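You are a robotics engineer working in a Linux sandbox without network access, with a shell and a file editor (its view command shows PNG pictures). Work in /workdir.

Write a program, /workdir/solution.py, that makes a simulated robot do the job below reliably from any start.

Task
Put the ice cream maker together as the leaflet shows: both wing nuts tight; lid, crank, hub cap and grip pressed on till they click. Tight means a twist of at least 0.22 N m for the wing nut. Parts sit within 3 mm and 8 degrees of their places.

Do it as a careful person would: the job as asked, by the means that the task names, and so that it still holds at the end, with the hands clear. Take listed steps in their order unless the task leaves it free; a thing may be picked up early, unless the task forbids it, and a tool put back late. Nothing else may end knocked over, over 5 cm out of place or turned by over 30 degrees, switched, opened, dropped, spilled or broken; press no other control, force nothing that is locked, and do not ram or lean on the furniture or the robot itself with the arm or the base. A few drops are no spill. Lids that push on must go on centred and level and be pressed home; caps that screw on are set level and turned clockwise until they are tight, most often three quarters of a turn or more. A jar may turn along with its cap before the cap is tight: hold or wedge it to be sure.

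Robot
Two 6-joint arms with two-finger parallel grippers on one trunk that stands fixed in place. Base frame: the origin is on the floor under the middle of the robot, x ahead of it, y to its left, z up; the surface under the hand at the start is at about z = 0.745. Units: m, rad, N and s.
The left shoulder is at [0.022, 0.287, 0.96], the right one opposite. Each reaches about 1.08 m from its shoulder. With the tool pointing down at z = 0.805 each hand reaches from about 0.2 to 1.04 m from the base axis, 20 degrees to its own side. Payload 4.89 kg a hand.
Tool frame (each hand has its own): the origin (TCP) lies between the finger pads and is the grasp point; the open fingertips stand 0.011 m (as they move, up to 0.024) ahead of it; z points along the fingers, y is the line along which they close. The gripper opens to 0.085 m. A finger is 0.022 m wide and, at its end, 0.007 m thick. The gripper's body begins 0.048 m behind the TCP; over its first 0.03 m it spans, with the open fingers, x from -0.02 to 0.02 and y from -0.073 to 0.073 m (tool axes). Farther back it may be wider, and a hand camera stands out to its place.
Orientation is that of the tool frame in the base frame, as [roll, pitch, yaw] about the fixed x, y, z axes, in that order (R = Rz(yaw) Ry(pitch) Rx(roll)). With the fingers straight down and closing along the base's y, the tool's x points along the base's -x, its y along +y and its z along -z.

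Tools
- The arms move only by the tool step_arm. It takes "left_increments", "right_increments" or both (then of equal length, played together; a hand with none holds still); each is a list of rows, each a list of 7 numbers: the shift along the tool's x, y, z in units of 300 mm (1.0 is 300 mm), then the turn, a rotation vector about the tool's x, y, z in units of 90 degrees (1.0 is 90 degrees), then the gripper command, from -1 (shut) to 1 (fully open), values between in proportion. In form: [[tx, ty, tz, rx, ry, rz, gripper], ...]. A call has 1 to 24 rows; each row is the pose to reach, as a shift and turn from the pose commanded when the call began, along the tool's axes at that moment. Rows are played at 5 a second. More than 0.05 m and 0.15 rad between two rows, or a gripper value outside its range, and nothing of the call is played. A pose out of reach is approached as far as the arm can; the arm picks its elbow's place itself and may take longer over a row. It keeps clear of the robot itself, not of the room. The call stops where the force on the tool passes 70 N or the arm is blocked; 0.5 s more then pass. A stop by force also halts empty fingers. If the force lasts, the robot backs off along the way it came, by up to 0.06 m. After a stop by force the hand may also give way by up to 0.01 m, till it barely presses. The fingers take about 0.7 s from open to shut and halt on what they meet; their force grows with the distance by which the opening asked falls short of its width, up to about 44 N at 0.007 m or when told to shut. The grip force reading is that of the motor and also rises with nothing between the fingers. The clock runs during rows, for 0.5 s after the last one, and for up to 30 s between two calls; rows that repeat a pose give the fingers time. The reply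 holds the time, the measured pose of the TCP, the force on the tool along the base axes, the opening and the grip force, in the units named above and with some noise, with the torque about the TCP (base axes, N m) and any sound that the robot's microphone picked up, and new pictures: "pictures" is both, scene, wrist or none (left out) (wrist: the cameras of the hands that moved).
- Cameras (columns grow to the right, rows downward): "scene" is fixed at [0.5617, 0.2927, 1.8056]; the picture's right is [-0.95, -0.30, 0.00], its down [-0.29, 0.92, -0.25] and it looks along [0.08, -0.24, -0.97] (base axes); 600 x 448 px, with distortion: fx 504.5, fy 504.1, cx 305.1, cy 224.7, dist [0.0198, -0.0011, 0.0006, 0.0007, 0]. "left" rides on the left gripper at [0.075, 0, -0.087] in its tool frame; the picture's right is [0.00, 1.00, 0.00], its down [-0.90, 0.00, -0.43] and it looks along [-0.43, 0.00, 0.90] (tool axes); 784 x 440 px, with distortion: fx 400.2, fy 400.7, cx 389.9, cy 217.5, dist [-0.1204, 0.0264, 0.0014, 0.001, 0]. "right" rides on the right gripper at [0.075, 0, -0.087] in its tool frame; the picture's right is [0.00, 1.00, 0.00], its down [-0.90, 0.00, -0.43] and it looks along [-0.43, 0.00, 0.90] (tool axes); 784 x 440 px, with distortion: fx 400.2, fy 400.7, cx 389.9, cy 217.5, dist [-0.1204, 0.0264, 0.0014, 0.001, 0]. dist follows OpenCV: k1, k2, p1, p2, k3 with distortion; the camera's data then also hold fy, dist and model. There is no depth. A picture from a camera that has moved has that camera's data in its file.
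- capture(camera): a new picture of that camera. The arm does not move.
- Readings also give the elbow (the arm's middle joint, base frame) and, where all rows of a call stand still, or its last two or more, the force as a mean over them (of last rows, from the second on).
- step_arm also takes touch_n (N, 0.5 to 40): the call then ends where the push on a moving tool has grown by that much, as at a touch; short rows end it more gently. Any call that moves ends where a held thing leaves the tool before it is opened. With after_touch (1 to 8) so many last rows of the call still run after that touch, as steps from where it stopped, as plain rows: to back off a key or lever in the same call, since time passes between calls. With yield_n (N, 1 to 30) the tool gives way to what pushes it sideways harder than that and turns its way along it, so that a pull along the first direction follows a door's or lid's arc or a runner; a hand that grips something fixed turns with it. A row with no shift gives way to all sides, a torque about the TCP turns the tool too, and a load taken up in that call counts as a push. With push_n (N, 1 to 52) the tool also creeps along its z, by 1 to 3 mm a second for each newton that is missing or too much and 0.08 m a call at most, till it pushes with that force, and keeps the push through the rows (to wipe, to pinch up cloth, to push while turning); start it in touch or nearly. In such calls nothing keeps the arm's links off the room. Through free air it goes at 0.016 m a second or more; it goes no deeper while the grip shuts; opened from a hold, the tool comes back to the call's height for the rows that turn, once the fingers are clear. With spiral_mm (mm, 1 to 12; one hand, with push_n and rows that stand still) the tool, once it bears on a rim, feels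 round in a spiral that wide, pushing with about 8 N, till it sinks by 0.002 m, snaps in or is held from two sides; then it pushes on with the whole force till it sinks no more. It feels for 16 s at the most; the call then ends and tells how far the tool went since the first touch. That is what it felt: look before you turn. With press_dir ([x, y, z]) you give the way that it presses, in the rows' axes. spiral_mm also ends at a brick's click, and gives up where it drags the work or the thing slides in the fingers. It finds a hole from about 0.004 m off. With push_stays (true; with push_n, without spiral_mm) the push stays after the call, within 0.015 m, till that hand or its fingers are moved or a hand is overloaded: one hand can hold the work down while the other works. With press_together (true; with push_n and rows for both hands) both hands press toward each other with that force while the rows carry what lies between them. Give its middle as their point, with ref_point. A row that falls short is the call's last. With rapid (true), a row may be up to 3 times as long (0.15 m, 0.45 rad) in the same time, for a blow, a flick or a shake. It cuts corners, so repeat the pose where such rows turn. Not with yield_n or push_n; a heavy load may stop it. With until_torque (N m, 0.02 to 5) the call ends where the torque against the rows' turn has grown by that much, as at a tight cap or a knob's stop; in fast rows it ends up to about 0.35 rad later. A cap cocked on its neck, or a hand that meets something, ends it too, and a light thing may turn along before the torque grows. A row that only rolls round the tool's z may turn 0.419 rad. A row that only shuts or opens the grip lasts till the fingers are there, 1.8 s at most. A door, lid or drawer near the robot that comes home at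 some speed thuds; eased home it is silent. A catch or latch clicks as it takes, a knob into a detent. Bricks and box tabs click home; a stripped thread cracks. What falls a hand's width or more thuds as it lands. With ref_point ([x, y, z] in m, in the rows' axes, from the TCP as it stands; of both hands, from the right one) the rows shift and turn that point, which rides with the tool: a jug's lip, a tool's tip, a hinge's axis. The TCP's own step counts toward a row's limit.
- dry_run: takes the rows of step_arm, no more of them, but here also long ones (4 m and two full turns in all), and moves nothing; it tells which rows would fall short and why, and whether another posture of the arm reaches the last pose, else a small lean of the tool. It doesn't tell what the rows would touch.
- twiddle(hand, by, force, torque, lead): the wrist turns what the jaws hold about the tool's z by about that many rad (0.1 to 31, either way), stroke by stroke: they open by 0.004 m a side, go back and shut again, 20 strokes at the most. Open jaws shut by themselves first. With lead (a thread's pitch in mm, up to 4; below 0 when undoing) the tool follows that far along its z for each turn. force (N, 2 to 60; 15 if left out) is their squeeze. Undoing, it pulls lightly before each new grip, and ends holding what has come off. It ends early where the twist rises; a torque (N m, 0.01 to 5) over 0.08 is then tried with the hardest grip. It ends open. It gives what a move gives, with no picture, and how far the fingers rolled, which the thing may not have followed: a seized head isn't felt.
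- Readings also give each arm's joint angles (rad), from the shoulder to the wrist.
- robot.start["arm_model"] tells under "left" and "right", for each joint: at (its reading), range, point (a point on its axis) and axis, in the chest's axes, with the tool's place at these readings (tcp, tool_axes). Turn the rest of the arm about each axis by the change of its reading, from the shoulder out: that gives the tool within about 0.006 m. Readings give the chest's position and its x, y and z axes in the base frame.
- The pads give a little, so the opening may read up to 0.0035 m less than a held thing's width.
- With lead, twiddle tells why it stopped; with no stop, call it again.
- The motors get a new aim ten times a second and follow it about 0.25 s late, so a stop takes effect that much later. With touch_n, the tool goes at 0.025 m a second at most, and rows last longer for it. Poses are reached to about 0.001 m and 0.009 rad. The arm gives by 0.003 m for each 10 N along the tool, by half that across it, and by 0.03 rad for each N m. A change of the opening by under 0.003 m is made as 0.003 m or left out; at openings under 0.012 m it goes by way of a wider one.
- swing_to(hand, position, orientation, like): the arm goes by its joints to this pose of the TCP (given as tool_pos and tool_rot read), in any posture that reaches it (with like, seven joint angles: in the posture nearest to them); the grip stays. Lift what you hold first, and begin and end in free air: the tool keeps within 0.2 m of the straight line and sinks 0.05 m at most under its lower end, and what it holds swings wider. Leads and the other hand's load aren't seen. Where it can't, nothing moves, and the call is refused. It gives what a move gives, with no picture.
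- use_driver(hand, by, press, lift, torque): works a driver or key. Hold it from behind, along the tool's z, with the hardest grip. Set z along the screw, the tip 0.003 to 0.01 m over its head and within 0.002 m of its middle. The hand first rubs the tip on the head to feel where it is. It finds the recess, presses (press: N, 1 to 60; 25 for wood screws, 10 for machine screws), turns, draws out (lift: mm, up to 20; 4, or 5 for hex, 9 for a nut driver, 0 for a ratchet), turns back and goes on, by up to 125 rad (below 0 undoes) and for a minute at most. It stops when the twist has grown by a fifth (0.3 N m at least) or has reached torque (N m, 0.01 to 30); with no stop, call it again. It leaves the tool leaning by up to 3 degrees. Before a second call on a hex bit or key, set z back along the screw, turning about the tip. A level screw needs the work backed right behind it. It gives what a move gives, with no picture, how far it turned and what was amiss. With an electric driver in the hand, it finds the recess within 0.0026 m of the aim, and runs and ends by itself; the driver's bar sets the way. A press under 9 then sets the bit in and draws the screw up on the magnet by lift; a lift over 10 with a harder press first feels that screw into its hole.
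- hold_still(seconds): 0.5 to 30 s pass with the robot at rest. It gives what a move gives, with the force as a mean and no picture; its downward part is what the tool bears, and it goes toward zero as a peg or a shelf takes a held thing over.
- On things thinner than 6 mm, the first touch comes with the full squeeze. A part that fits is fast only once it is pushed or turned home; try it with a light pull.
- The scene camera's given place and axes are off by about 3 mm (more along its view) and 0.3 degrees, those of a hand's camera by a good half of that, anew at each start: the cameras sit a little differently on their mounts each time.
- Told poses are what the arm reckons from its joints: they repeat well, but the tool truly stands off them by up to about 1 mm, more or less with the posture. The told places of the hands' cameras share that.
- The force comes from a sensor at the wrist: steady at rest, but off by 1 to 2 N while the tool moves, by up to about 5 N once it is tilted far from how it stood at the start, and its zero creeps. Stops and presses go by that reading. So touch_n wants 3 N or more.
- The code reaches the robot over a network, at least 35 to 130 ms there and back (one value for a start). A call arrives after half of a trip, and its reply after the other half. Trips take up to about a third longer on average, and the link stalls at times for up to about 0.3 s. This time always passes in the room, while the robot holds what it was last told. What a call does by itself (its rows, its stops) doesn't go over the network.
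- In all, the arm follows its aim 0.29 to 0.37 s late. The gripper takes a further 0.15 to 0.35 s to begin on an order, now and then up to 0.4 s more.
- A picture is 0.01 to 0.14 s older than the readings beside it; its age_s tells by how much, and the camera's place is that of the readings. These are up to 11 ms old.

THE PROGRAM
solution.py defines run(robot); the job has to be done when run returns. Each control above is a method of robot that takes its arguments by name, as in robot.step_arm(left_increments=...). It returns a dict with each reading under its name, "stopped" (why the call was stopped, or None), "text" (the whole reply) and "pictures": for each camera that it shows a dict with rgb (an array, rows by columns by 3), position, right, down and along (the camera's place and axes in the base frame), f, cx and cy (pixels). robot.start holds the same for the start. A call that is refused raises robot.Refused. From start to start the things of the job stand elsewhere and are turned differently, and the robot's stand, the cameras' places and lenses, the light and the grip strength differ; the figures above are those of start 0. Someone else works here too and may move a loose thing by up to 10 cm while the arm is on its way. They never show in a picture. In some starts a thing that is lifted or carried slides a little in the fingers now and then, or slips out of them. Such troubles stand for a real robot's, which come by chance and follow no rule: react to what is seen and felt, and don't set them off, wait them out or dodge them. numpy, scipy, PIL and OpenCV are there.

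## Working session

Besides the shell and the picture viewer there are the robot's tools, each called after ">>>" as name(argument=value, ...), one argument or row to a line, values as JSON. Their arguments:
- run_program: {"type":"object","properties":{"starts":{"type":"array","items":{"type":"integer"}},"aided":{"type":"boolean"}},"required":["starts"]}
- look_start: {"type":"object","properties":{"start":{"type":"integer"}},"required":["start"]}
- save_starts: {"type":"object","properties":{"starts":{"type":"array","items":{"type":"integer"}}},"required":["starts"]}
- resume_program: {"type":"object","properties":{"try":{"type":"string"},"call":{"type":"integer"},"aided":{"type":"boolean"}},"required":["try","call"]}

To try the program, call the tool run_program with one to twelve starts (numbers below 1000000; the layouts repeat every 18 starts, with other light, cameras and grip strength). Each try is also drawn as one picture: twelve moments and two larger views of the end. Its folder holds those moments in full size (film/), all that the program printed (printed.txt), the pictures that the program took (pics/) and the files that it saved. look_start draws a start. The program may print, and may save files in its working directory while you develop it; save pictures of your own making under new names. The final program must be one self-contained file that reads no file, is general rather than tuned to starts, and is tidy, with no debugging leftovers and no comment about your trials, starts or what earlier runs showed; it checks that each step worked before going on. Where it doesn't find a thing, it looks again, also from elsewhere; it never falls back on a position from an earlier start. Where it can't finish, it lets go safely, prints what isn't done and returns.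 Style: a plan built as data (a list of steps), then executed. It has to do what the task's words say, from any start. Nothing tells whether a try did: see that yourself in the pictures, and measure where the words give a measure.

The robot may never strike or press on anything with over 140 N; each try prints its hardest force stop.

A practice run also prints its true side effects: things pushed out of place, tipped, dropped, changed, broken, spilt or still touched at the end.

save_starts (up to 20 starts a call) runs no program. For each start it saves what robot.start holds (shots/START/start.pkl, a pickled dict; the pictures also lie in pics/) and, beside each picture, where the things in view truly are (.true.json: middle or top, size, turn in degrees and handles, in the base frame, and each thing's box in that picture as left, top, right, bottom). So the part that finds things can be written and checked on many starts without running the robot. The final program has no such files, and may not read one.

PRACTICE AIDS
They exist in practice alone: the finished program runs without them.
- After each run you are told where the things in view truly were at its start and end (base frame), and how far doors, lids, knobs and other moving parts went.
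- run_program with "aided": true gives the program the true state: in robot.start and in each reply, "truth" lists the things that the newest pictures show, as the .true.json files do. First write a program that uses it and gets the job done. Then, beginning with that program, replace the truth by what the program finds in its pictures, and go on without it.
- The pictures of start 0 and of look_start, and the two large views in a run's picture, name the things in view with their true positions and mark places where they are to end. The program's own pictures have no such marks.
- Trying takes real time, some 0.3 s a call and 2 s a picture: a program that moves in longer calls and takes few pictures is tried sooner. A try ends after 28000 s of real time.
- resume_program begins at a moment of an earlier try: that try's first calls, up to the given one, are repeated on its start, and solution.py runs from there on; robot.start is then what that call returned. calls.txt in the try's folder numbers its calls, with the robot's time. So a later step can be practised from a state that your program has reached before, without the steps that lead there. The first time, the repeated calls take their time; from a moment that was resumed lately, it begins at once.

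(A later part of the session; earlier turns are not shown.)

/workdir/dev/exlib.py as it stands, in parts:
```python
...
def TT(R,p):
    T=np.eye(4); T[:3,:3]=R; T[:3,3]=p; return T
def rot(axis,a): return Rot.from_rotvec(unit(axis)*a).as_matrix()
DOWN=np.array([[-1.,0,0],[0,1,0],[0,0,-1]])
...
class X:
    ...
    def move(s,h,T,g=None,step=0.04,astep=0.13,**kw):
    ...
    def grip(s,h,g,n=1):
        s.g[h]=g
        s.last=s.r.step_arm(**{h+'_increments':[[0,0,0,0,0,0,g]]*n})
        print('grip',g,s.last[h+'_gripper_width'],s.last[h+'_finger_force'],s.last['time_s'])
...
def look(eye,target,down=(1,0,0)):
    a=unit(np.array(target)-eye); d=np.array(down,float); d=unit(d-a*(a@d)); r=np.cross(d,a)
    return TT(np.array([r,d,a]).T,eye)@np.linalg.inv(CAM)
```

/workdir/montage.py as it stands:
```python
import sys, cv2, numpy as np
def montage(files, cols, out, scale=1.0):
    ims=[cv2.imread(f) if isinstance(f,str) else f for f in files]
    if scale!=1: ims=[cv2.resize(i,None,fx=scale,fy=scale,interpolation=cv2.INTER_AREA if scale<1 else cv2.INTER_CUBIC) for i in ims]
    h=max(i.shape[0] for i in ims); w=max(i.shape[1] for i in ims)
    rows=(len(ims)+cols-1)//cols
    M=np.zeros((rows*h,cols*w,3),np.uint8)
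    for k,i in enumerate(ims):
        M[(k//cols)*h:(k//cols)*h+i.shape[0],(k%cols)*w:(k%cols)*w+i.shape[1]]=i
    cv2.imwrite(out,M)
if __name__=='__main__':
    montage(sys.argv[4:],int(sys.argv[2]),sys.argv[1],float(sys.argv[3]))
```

View /workdir/v/a.png

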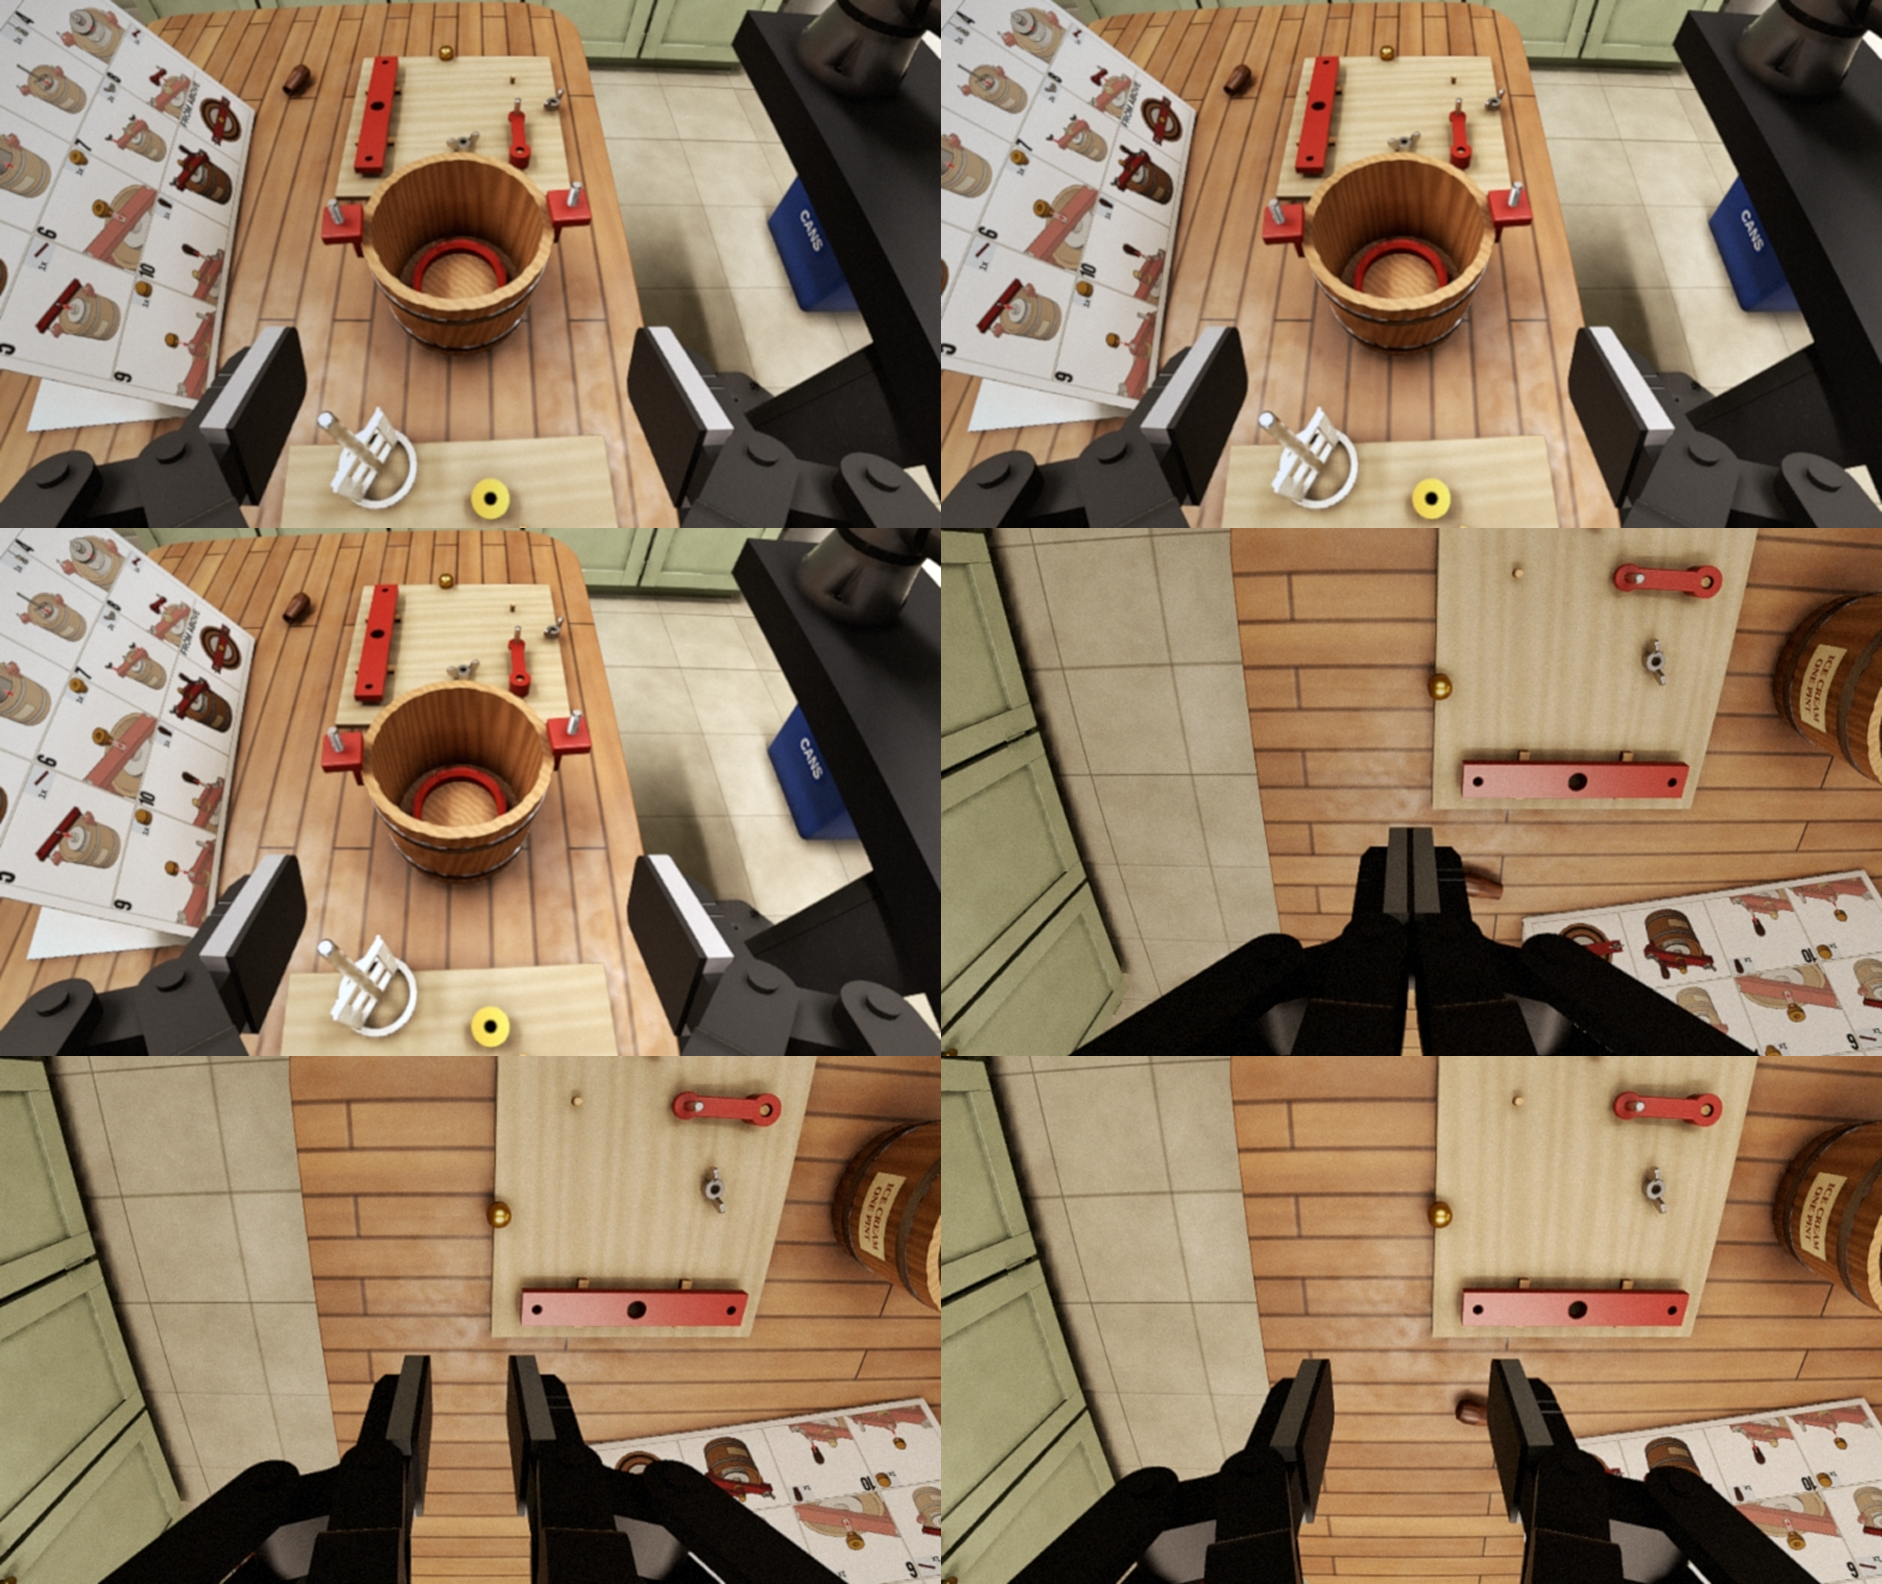

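```bash
mkdir -p /workdir/src && cd /workdir && cat > src/a_base.py <<'E'
"""Put the ice cream maker together as its leaflet shows.

The hand cameras find every part by fitting its shape to the edges in several
pictures. A part that lies wrongly is stood up first. Then it is picked up,
measured again in the fingers, put in its place by sight and touch, and
checked. The job is the list PLAN near the end of this file.
"""
import itertools
from dataclasses import dataclass, field

import cv2
import numpy as np
from scipy.spatial.transform import Rotation

# ---------------------------------------------------------------- geometry

MM = 0.001
X, Y, Z = np.eye(3)


def unit(v):
    v = np.asarray(v, float)
    return v / np.maximum(np.linalg.norm(v, axis=-1, keepdims=True), 1e-12)


def norm(v):
    return np.linalg.norm(v, axis=-1)


def pose(rot=np.eye(3), at=(0, 0, 0)):
    out = np.eye(4)
    out[:3, :3], out[:3, 3] = rot, at
    return out


def shift(*xyz):
    return pose(at=np.ravel(xyz))


def turn(axis, degrees):
    return pose(Rotation.from_rotvec(unit(axis) * np.radians(degrees)).as_matrix())


def inv(p):
    return pose(p[:3, :3].T, -p[:3, :3].T @ p[:3, 3])


def carry(p, points):
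    """The points, moved by a pose or by each of a stack of poses."""
    return points @ np.swapaxes(p[..., :3, :3], -1, -2) + p[..., None, :3, 3]


def rotvec(p):
    return Rotation.from_matrix(p[..., :3, :3]).as_rotvec()


def angle(a, b):
    return np.degrees(np.arccos(np.clip(unit(a) @ unit(b), -1, 1)))


def tilt(p):
    return angle(p[:3, 2], Z)


def heading(v):
    return np.degrees(np.arctan2(v[1], v[0]))


def swing(a, b):
    """The shortest turn that takes direction a to direction b."""
    axis = np.cross(a, b)
    if norm(axis) < 1e-9:
        axis = np.cross(a, X if abs(unit(a)[0]) < 0.9 else Y)
    return turn(axis, angle(a, b))


def about(point, p):
    """The turn p, made about a point."""
    return shift(point) @ p @ shift(-np.asarray(point))


def blend(a, b, shares):
    """Poses on the straight way from a to b."""
    shares = np.atleast_1d(shares)[:, None]
    out = np.tile(np.eye(4), (len(shares), 1, 1))
    out[:, :3, :3] = a[:3, :3] @ Rotation.from_rotvec(shares * rotvec(inv(a) @ b)).as_matrix()
    out[:, :3, 3] = a[:3, 3] + shares * (b[:3, 3] - a[:3, 3])
    return out


def gap(a, b):
    """Distance and angle in degrees between two poses."""
    return norm(a[:3, 3] - b[:3, 3]), np.degrees(norm(rotvec(inv(a) @ b)))
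E
cat > dev/meas.py <<'E'
import sys,pickle,glob,json
sys.path.insert(0,'/workdir'); sys.path.insert(0,'/workdir/src')
from a_base import *
from montage import montage
np.set_printoptions(precision=4,suppress=True,linewidth=170)
def load(f): return pickle.load(open(f,'rb'))['pic']
def cam(p):
    R=np.array([p['right'],p['down'],p['along']]); U,_,V=np.linalg.svd(R); R=U@V
    K=np.array([[p['f'],0,p['cx']],[0,p['fy'],p['cy']],[0,0,1]])
    return R,np.array(p['position']),K,np.array(p['dist'])
def ortho(p,frame,half,px=0.0002,grid=0.01):
    """picture resampled on the xy plane of frame; x right, y up"""
    R,c,K,d=cam(p); hx,hy=(half,half) if np.isscalar(half) else half
    xs=np.arange(-hx,hx+1e-9,px); ys=np.arange(hy,-hy-1e-9,-px)
    P=np.stack([*np.meshgrid(xs,ys),np.zeros((len(ys),len(xs)))],-1).reshape(-1,3)
    P=(carry(frame,P)-c)@R.T
    x,y=P[:,0]/P[:,2],P[:,1]/P[:,2]; r=x*x+y*y; k=1+d[0]*r+d[1]*r*r
    u=K[0,0]*(x*k+2*d[2]*x*y+d[3]*(r+2*x*x))+K[0,2]; v=K[1,1]*(y*k+d[2]*(r+2*y*y)+2*d[3]*x*y)+K[1,2]
    im=cv2.remap(p['rgb'][:,:,::-1].copy(),u.reshape(len(ys),-1).astype('f'),v.reshape(len(ys),-1).astype('f'),cv2.INTER_CUBIC)
    ov=im.copy()
    if grid:
        for k in range(-30,31):
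            a=int(round((k*grid+hx)/px)); b=int(round((hy-k*grid)/px))
            col=(255,0,0) if k==0 else (255,255,0)
            cv2.line(ov,(a,0),(a,len(ys)),col,1); cv2.line(ov,(0,b),(len(xs),b),col,1)
    return cv2.addWeighted(im,0.65,ov,0.35,0)
E
cat > dev/e4.py <<'E'
def run(robot):
    x=X(robot)
    def still(): x.last=robot.hold_still(seconds=0.5)
    def snap(h,n):
        x.snap(h,n); pickle.dump(x.last,open(n+'_read.pkl','wb'))
    x.move('right',TT(DOWN,[0.62,-0.12,1.08]))
    c=np.array([0.60,-0.12,1.13])
    x.move('left',TT(DOWN,[0.6,0.35,1.1]))
    Tl=look(c+[0,0.28,0.0],c,(0,0,1))
    x.move('left',Tl); still(); snap('left','side')
    x.move('right',TT(rot((0,0,1),-np.pi/2)@DOWN,[0.62,-0.12,1.08])); still(); snap('left','front')
    x.grip('right',-0.4); snap('left','front2')
    x.move('right',TT(rot((0,0,1),np.pi/2)@DOWN,[0.62,-0.12,1.08])); still(); snap('left','back')
    x.move('right',TT(DOWN,[0.62,-0.3,0.95])); still(); snap('left','arm')
    x.move('right',TT(DOWN,[0.62,-0.4,1.1]))
    c=np.array([0.611,-0.081,0.84])
    x.move('left',look(c+[0,0.36,0.13],c,(0,0,1))); still(); snap('left','tub')
E
cat dev/exlib.py dev/e4.py > solution.py
```

```text
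(no output)
```

>>> run_program(
  starts=[10],
  aided=true,
)

```text
start 10: the program ran to its end; ended at 33 s after 21 calls; force stops 0; side effects: none; picture: runs/007_start10/film.png
truly, at the start (base frame, m): ice cream maker tub middle [0.611, -0.081, 0.826], turned 5.0 degrees; cream can middle [0.746, 0.296, 0.807], turned 89.0 degrees; dasher middle [0.679, 0.093, 0.841], turned 62.0 degrees; freezer bridge middle [0.72, -0.34, 0.769], turned -90.0 degrees; shaft bushing middle [0.584, 0.119, 0.765], turned 147.0 degrees; cream can lid middle [0.638, 0.229, 0.767], turned -152.0 degrees; wing nut middle [0.608, -0.282, 0.765], turned -159.0 degrees; wing nut middle [0.488, -0.359, 0.765], turned 49.0 degrees; freezer crank middle [0.54, -0.288, 0.777], turned -90.0 degrees; hub cap middle [0.635, -0.471, 0.764], turned -111.0 degrees; crank grip middle [0.851, -0.423, 0.758], turned -16.0 degrees; first ice cream maker parts board middle [0.615, 0.206, 0.756], turned -88.0 degrees; second ice cream maker parts board middle [0.62, -0.34, 0.759], turned -90.0 degrees
truly, at the end (base frame, m): ice cream maker tub middle [0.611, -0.081, 0.826], turned 5.0 degrees; cream can middle [0.746, 0.296, 0.807], turned 89.0 degrees; dasher middle [0.679, 0.093, 0.841], turned 62.0 degrees; freezer bridge middle [0.72, -0.34, 0.769], turned -90.0 degrees; shaft bushing middle [0.584, 0.119, 0.765], turned 147.0 degrees; cream can lid middle [0.638, 0.229, 0.767], turned -152.0 degrees; wing nut middle [0.608, -0.282, 0.765], turned -159.0 degrees; wing nut middle [0.488, -0.359, 0.765], turned 49.0 degrees; freezer crank middle [0.54, -0.288, 0.777], turned -90.0 degrees; hub cap middle [0.635, -0.471, 0.764], turned -111.0 degrees;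 crank grip middle [0.851, -0.423, 0.758], turned -16.0 degrees; first ice cream maker parts board middle [0.615, 0.206, 0.756], turned -88.0 degrees; second ice cream maker parts board middle [0.62, -0.34, 0.759], turned -90.0 degrees
right t 2.8 err [-0.0001 -0.0007  0.0004] [-0.0016  0.002  -0.0006] F [0.3, 0.1, -0.2] q [0.281, 0.314, 0.0, 1.365, 1.679, 1.574, 0.281]
left t 5.0 err [-0.0003  0.0004 -0.0002] [-0.0036 -0.     -0.0004] F [0.4, -0.1, -0.6] q [-0.12, 0.089, 0.0, 1.588, 1.676, 1.567, -0.12]
left t 8.7 err [-0.0006 -0.0007 -0.0004] [ 0.0011 -0.0047  0.0023] F [0.2, -1.1, -0.6] q [0.035, 0.173, 0.0, 1.712, 1.96, 0.452, -1.487]
right t 13.3 err [ 0.0004 -0.0001  0.0001] [ 0.0004 -0.      0.0052] F [0.1, 0.3, -0.7] q [0.279, 0.314, 0.0, 1.365, 1.679, 1.571, 1.845]
grip -0.4 0.0252 0.0 16.2
right t 22.9 err [-0.0003  0.0001  0.    ] [ 0.0004  0.001  -0.0022] F [-0.1, 0.0, -0.5] q [0.278, 0.314, 0.0, 1.365, 1.679, 1.569, -1.292]
right t 27.4 err [-0.0004 -0.0004 -0.0002] [ 0.0036 -0.003  -0.0016] F [0.3, 0.6, -0.3] q [-0.026, 0.258, 0.0, 1.787, 2.04, 1.567, -0.024]
right t 30.3 err [ 0.     -0.0004  0.0008] [-0.0036  0.003   0.0004] F [0.1, 0.5, 0.1] q [-0.204, 0.126, 0.0, 1.545, 1.676, 1.574, -0.202]
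left t 32.3 err [-0.0001  0.0002 -0.0007] [ 0.0023  0.0059 -0.0013] F [1.3, -0.8, -1.0] q [-0.089, 0.29, 0.0, 1.899, 2.103, 0.792, -1.696]
```

```bash
cd /workdir; d=$(ls -d runs/* | tail -1); python3 - $d <<'E'
import sys; sys.path.insert(0,'dev')
from meas import *
d=sys.argv[1]
ims=[]
for n,f in [('side',pose(np.array([X,-Z,Y]).T)),('front2',pose(np.array([Y,-Z,-X]).T)),('back',pose(np.array([Y,-Z,-X]).T))]:
    r=pickle.load(open(f'{d}/{n}_read.pkl','rb')); T=pose(Rotation.from_euler('xyz',r['right_tool_rot']).as_matrix(),r['right_tool_pos'])
    im=ortho(load(f'{d}/{n}.pkl'),T@shift(0,0,-0.08)@f,(0.12,0.13),0.0004)
    ims.append((255*(im/255)**0.55).astype('u1'))
ims+= [cv2.resize(cv2.imread(f'{d}/{n}.png')[::-1,::-1],None,fx=0.77,fy=0.77) for n in('side','arm','tub')]
montage(ims,3,'v/a.png')
E
```

```text
(no output)
```

View /workdir/v/a.png

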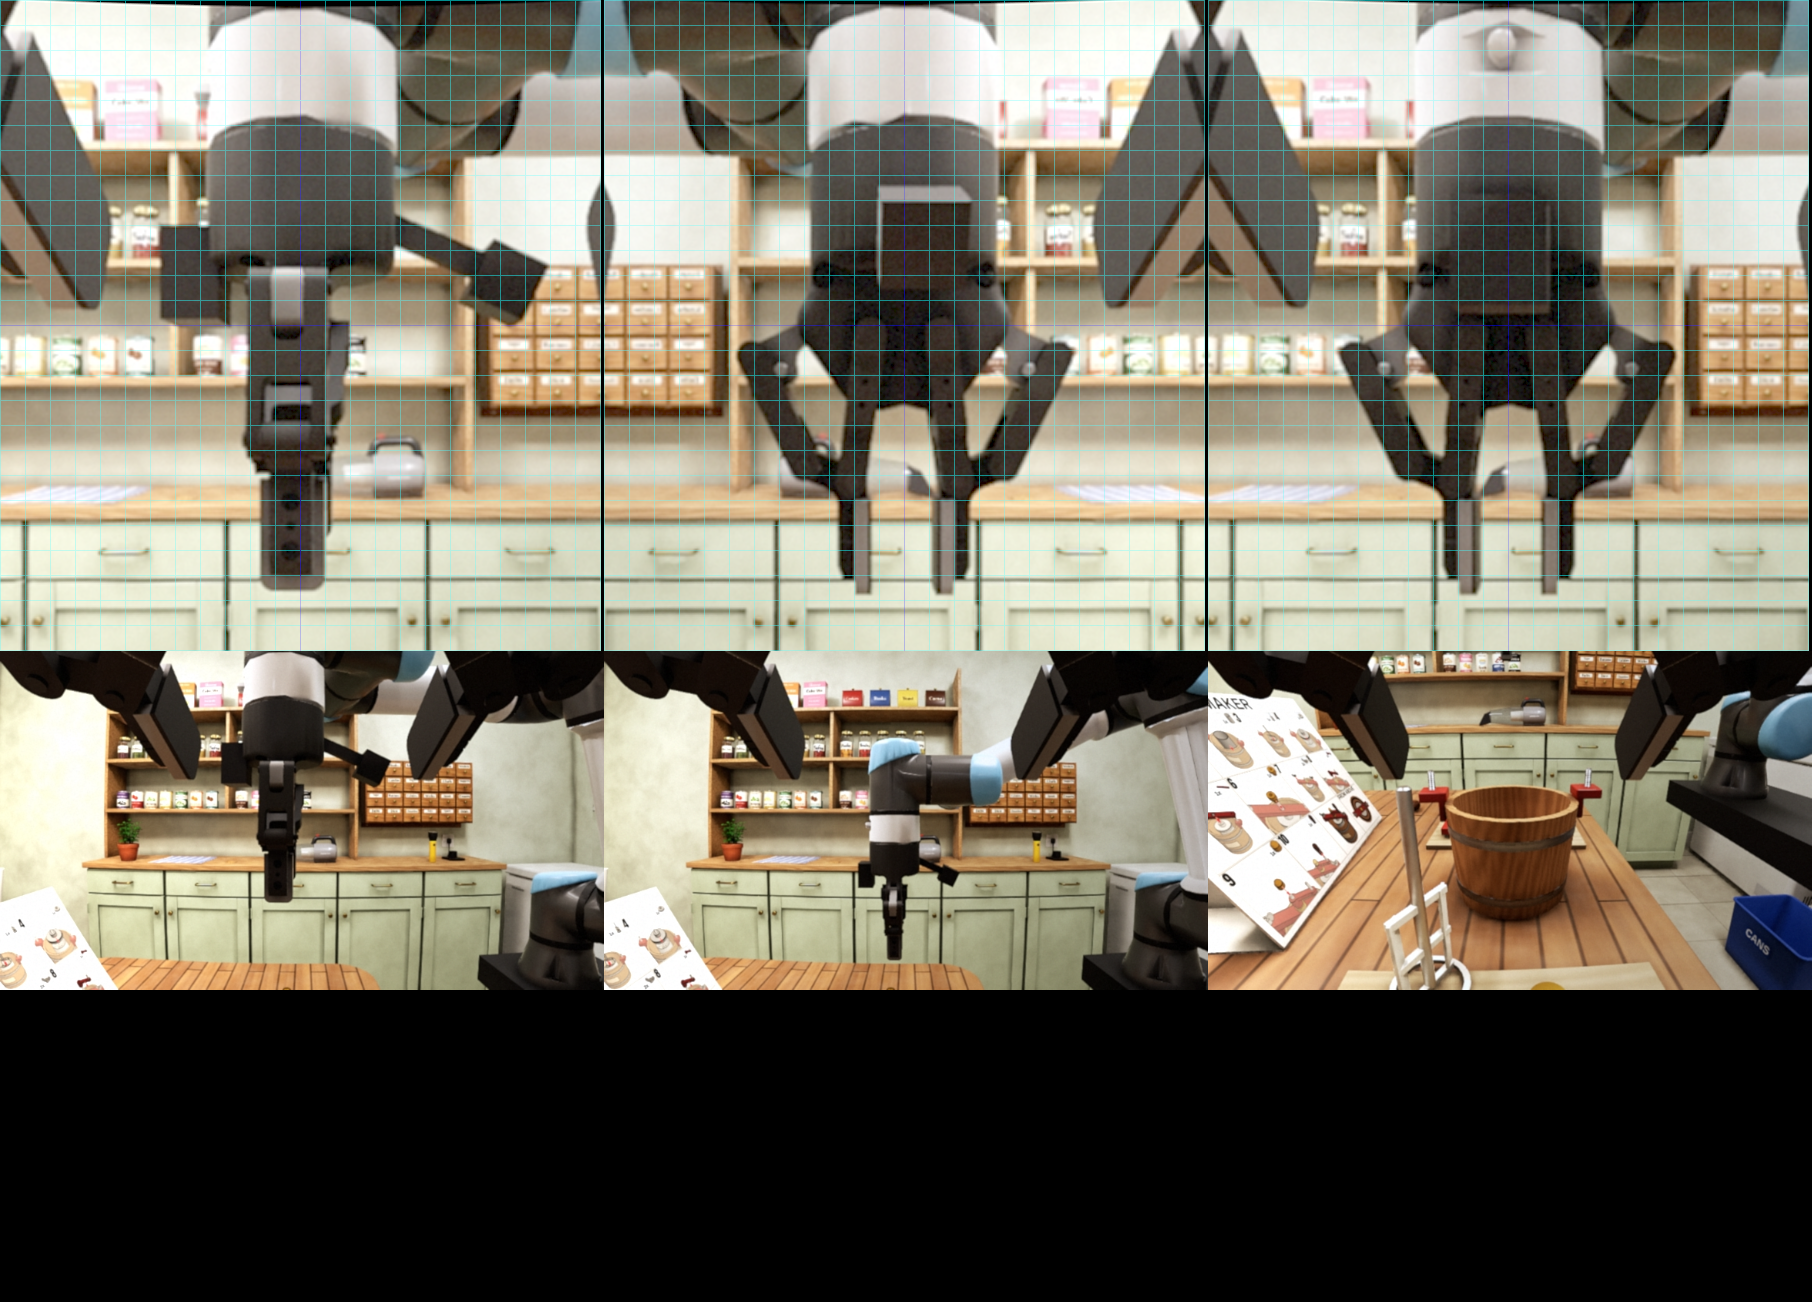

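```bash
cd /workdir; python3 - <<'E'
import sys; sys.path.insert(0,'dev')
from meas import *
d='runs/005_start2'
V=pose(np.array([X,Z,-Y]).T)
ims=[]
ims.append(ortho(load('runs/007_start10/tub.pkl'),shift(0.611,-0.081,0.835)@turn(Z,5)@V,(0.12,0.09),0.00025))
ims.append(ortho(load(f'{d}/tub1_1.pkl'),shift(0.767,0.004,0.868)@turn(Z,-111),(0.12,0.09),0.00025))
ims.append(ortho(load(f'{d}/tub1_0.pkl'),shift(0.767,0.004,0.765)@turn(Z,-111),(0.12,0.09),0.00025))
ims.append(ortho(load(f'{d}/dasher3_3.pkl'),shift(0.815,0.226,0.845)@turn(Z,68)@V,(0.12,0.09),0.00025))
montage(ims,2,'v/a.png')
ims=[]
ims.append(ortho(load(f'{d}/bridge4_0.pkl'),shift(0.845,-0.292,0.775)@turn(Z,-92),(0.12,0.04),0.00025))
ims.append(ortho(load(f'{d}/crank9_0.pkl'),shift(0.594,-0.227,0.762)@turn(Z,-40),(0.06,0.04),0.000125))
ims.append(ortho(load(f'{d}/grip11_0.pkl'),shift(0.662,-0.312,0.768)@turn(Z,0),(0.06,0.04),0.000125))
ims.append(ortho(load(f'{d}/lid6_0.pkl'),shift(0.626,0.359,0.768)@turn(Z,0),(0.06,0.045),0.000125))
ims.append(ortho(load(f'{d}/nut7_0.pkl'),shift(0.73,-0.164,0.765)@turn(Z,167),(0.03,0.02),0.0000625))
ims.append(ortho(load(f'{d}/nut8_1.pkl'),shift(0.681,-0.185,0.765)@turn(Z,-104)@V,(0.03,0.02),0.0000625))
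montage(ims,2,'v/b.png',0.9)
E
```

```text
(no output)
```

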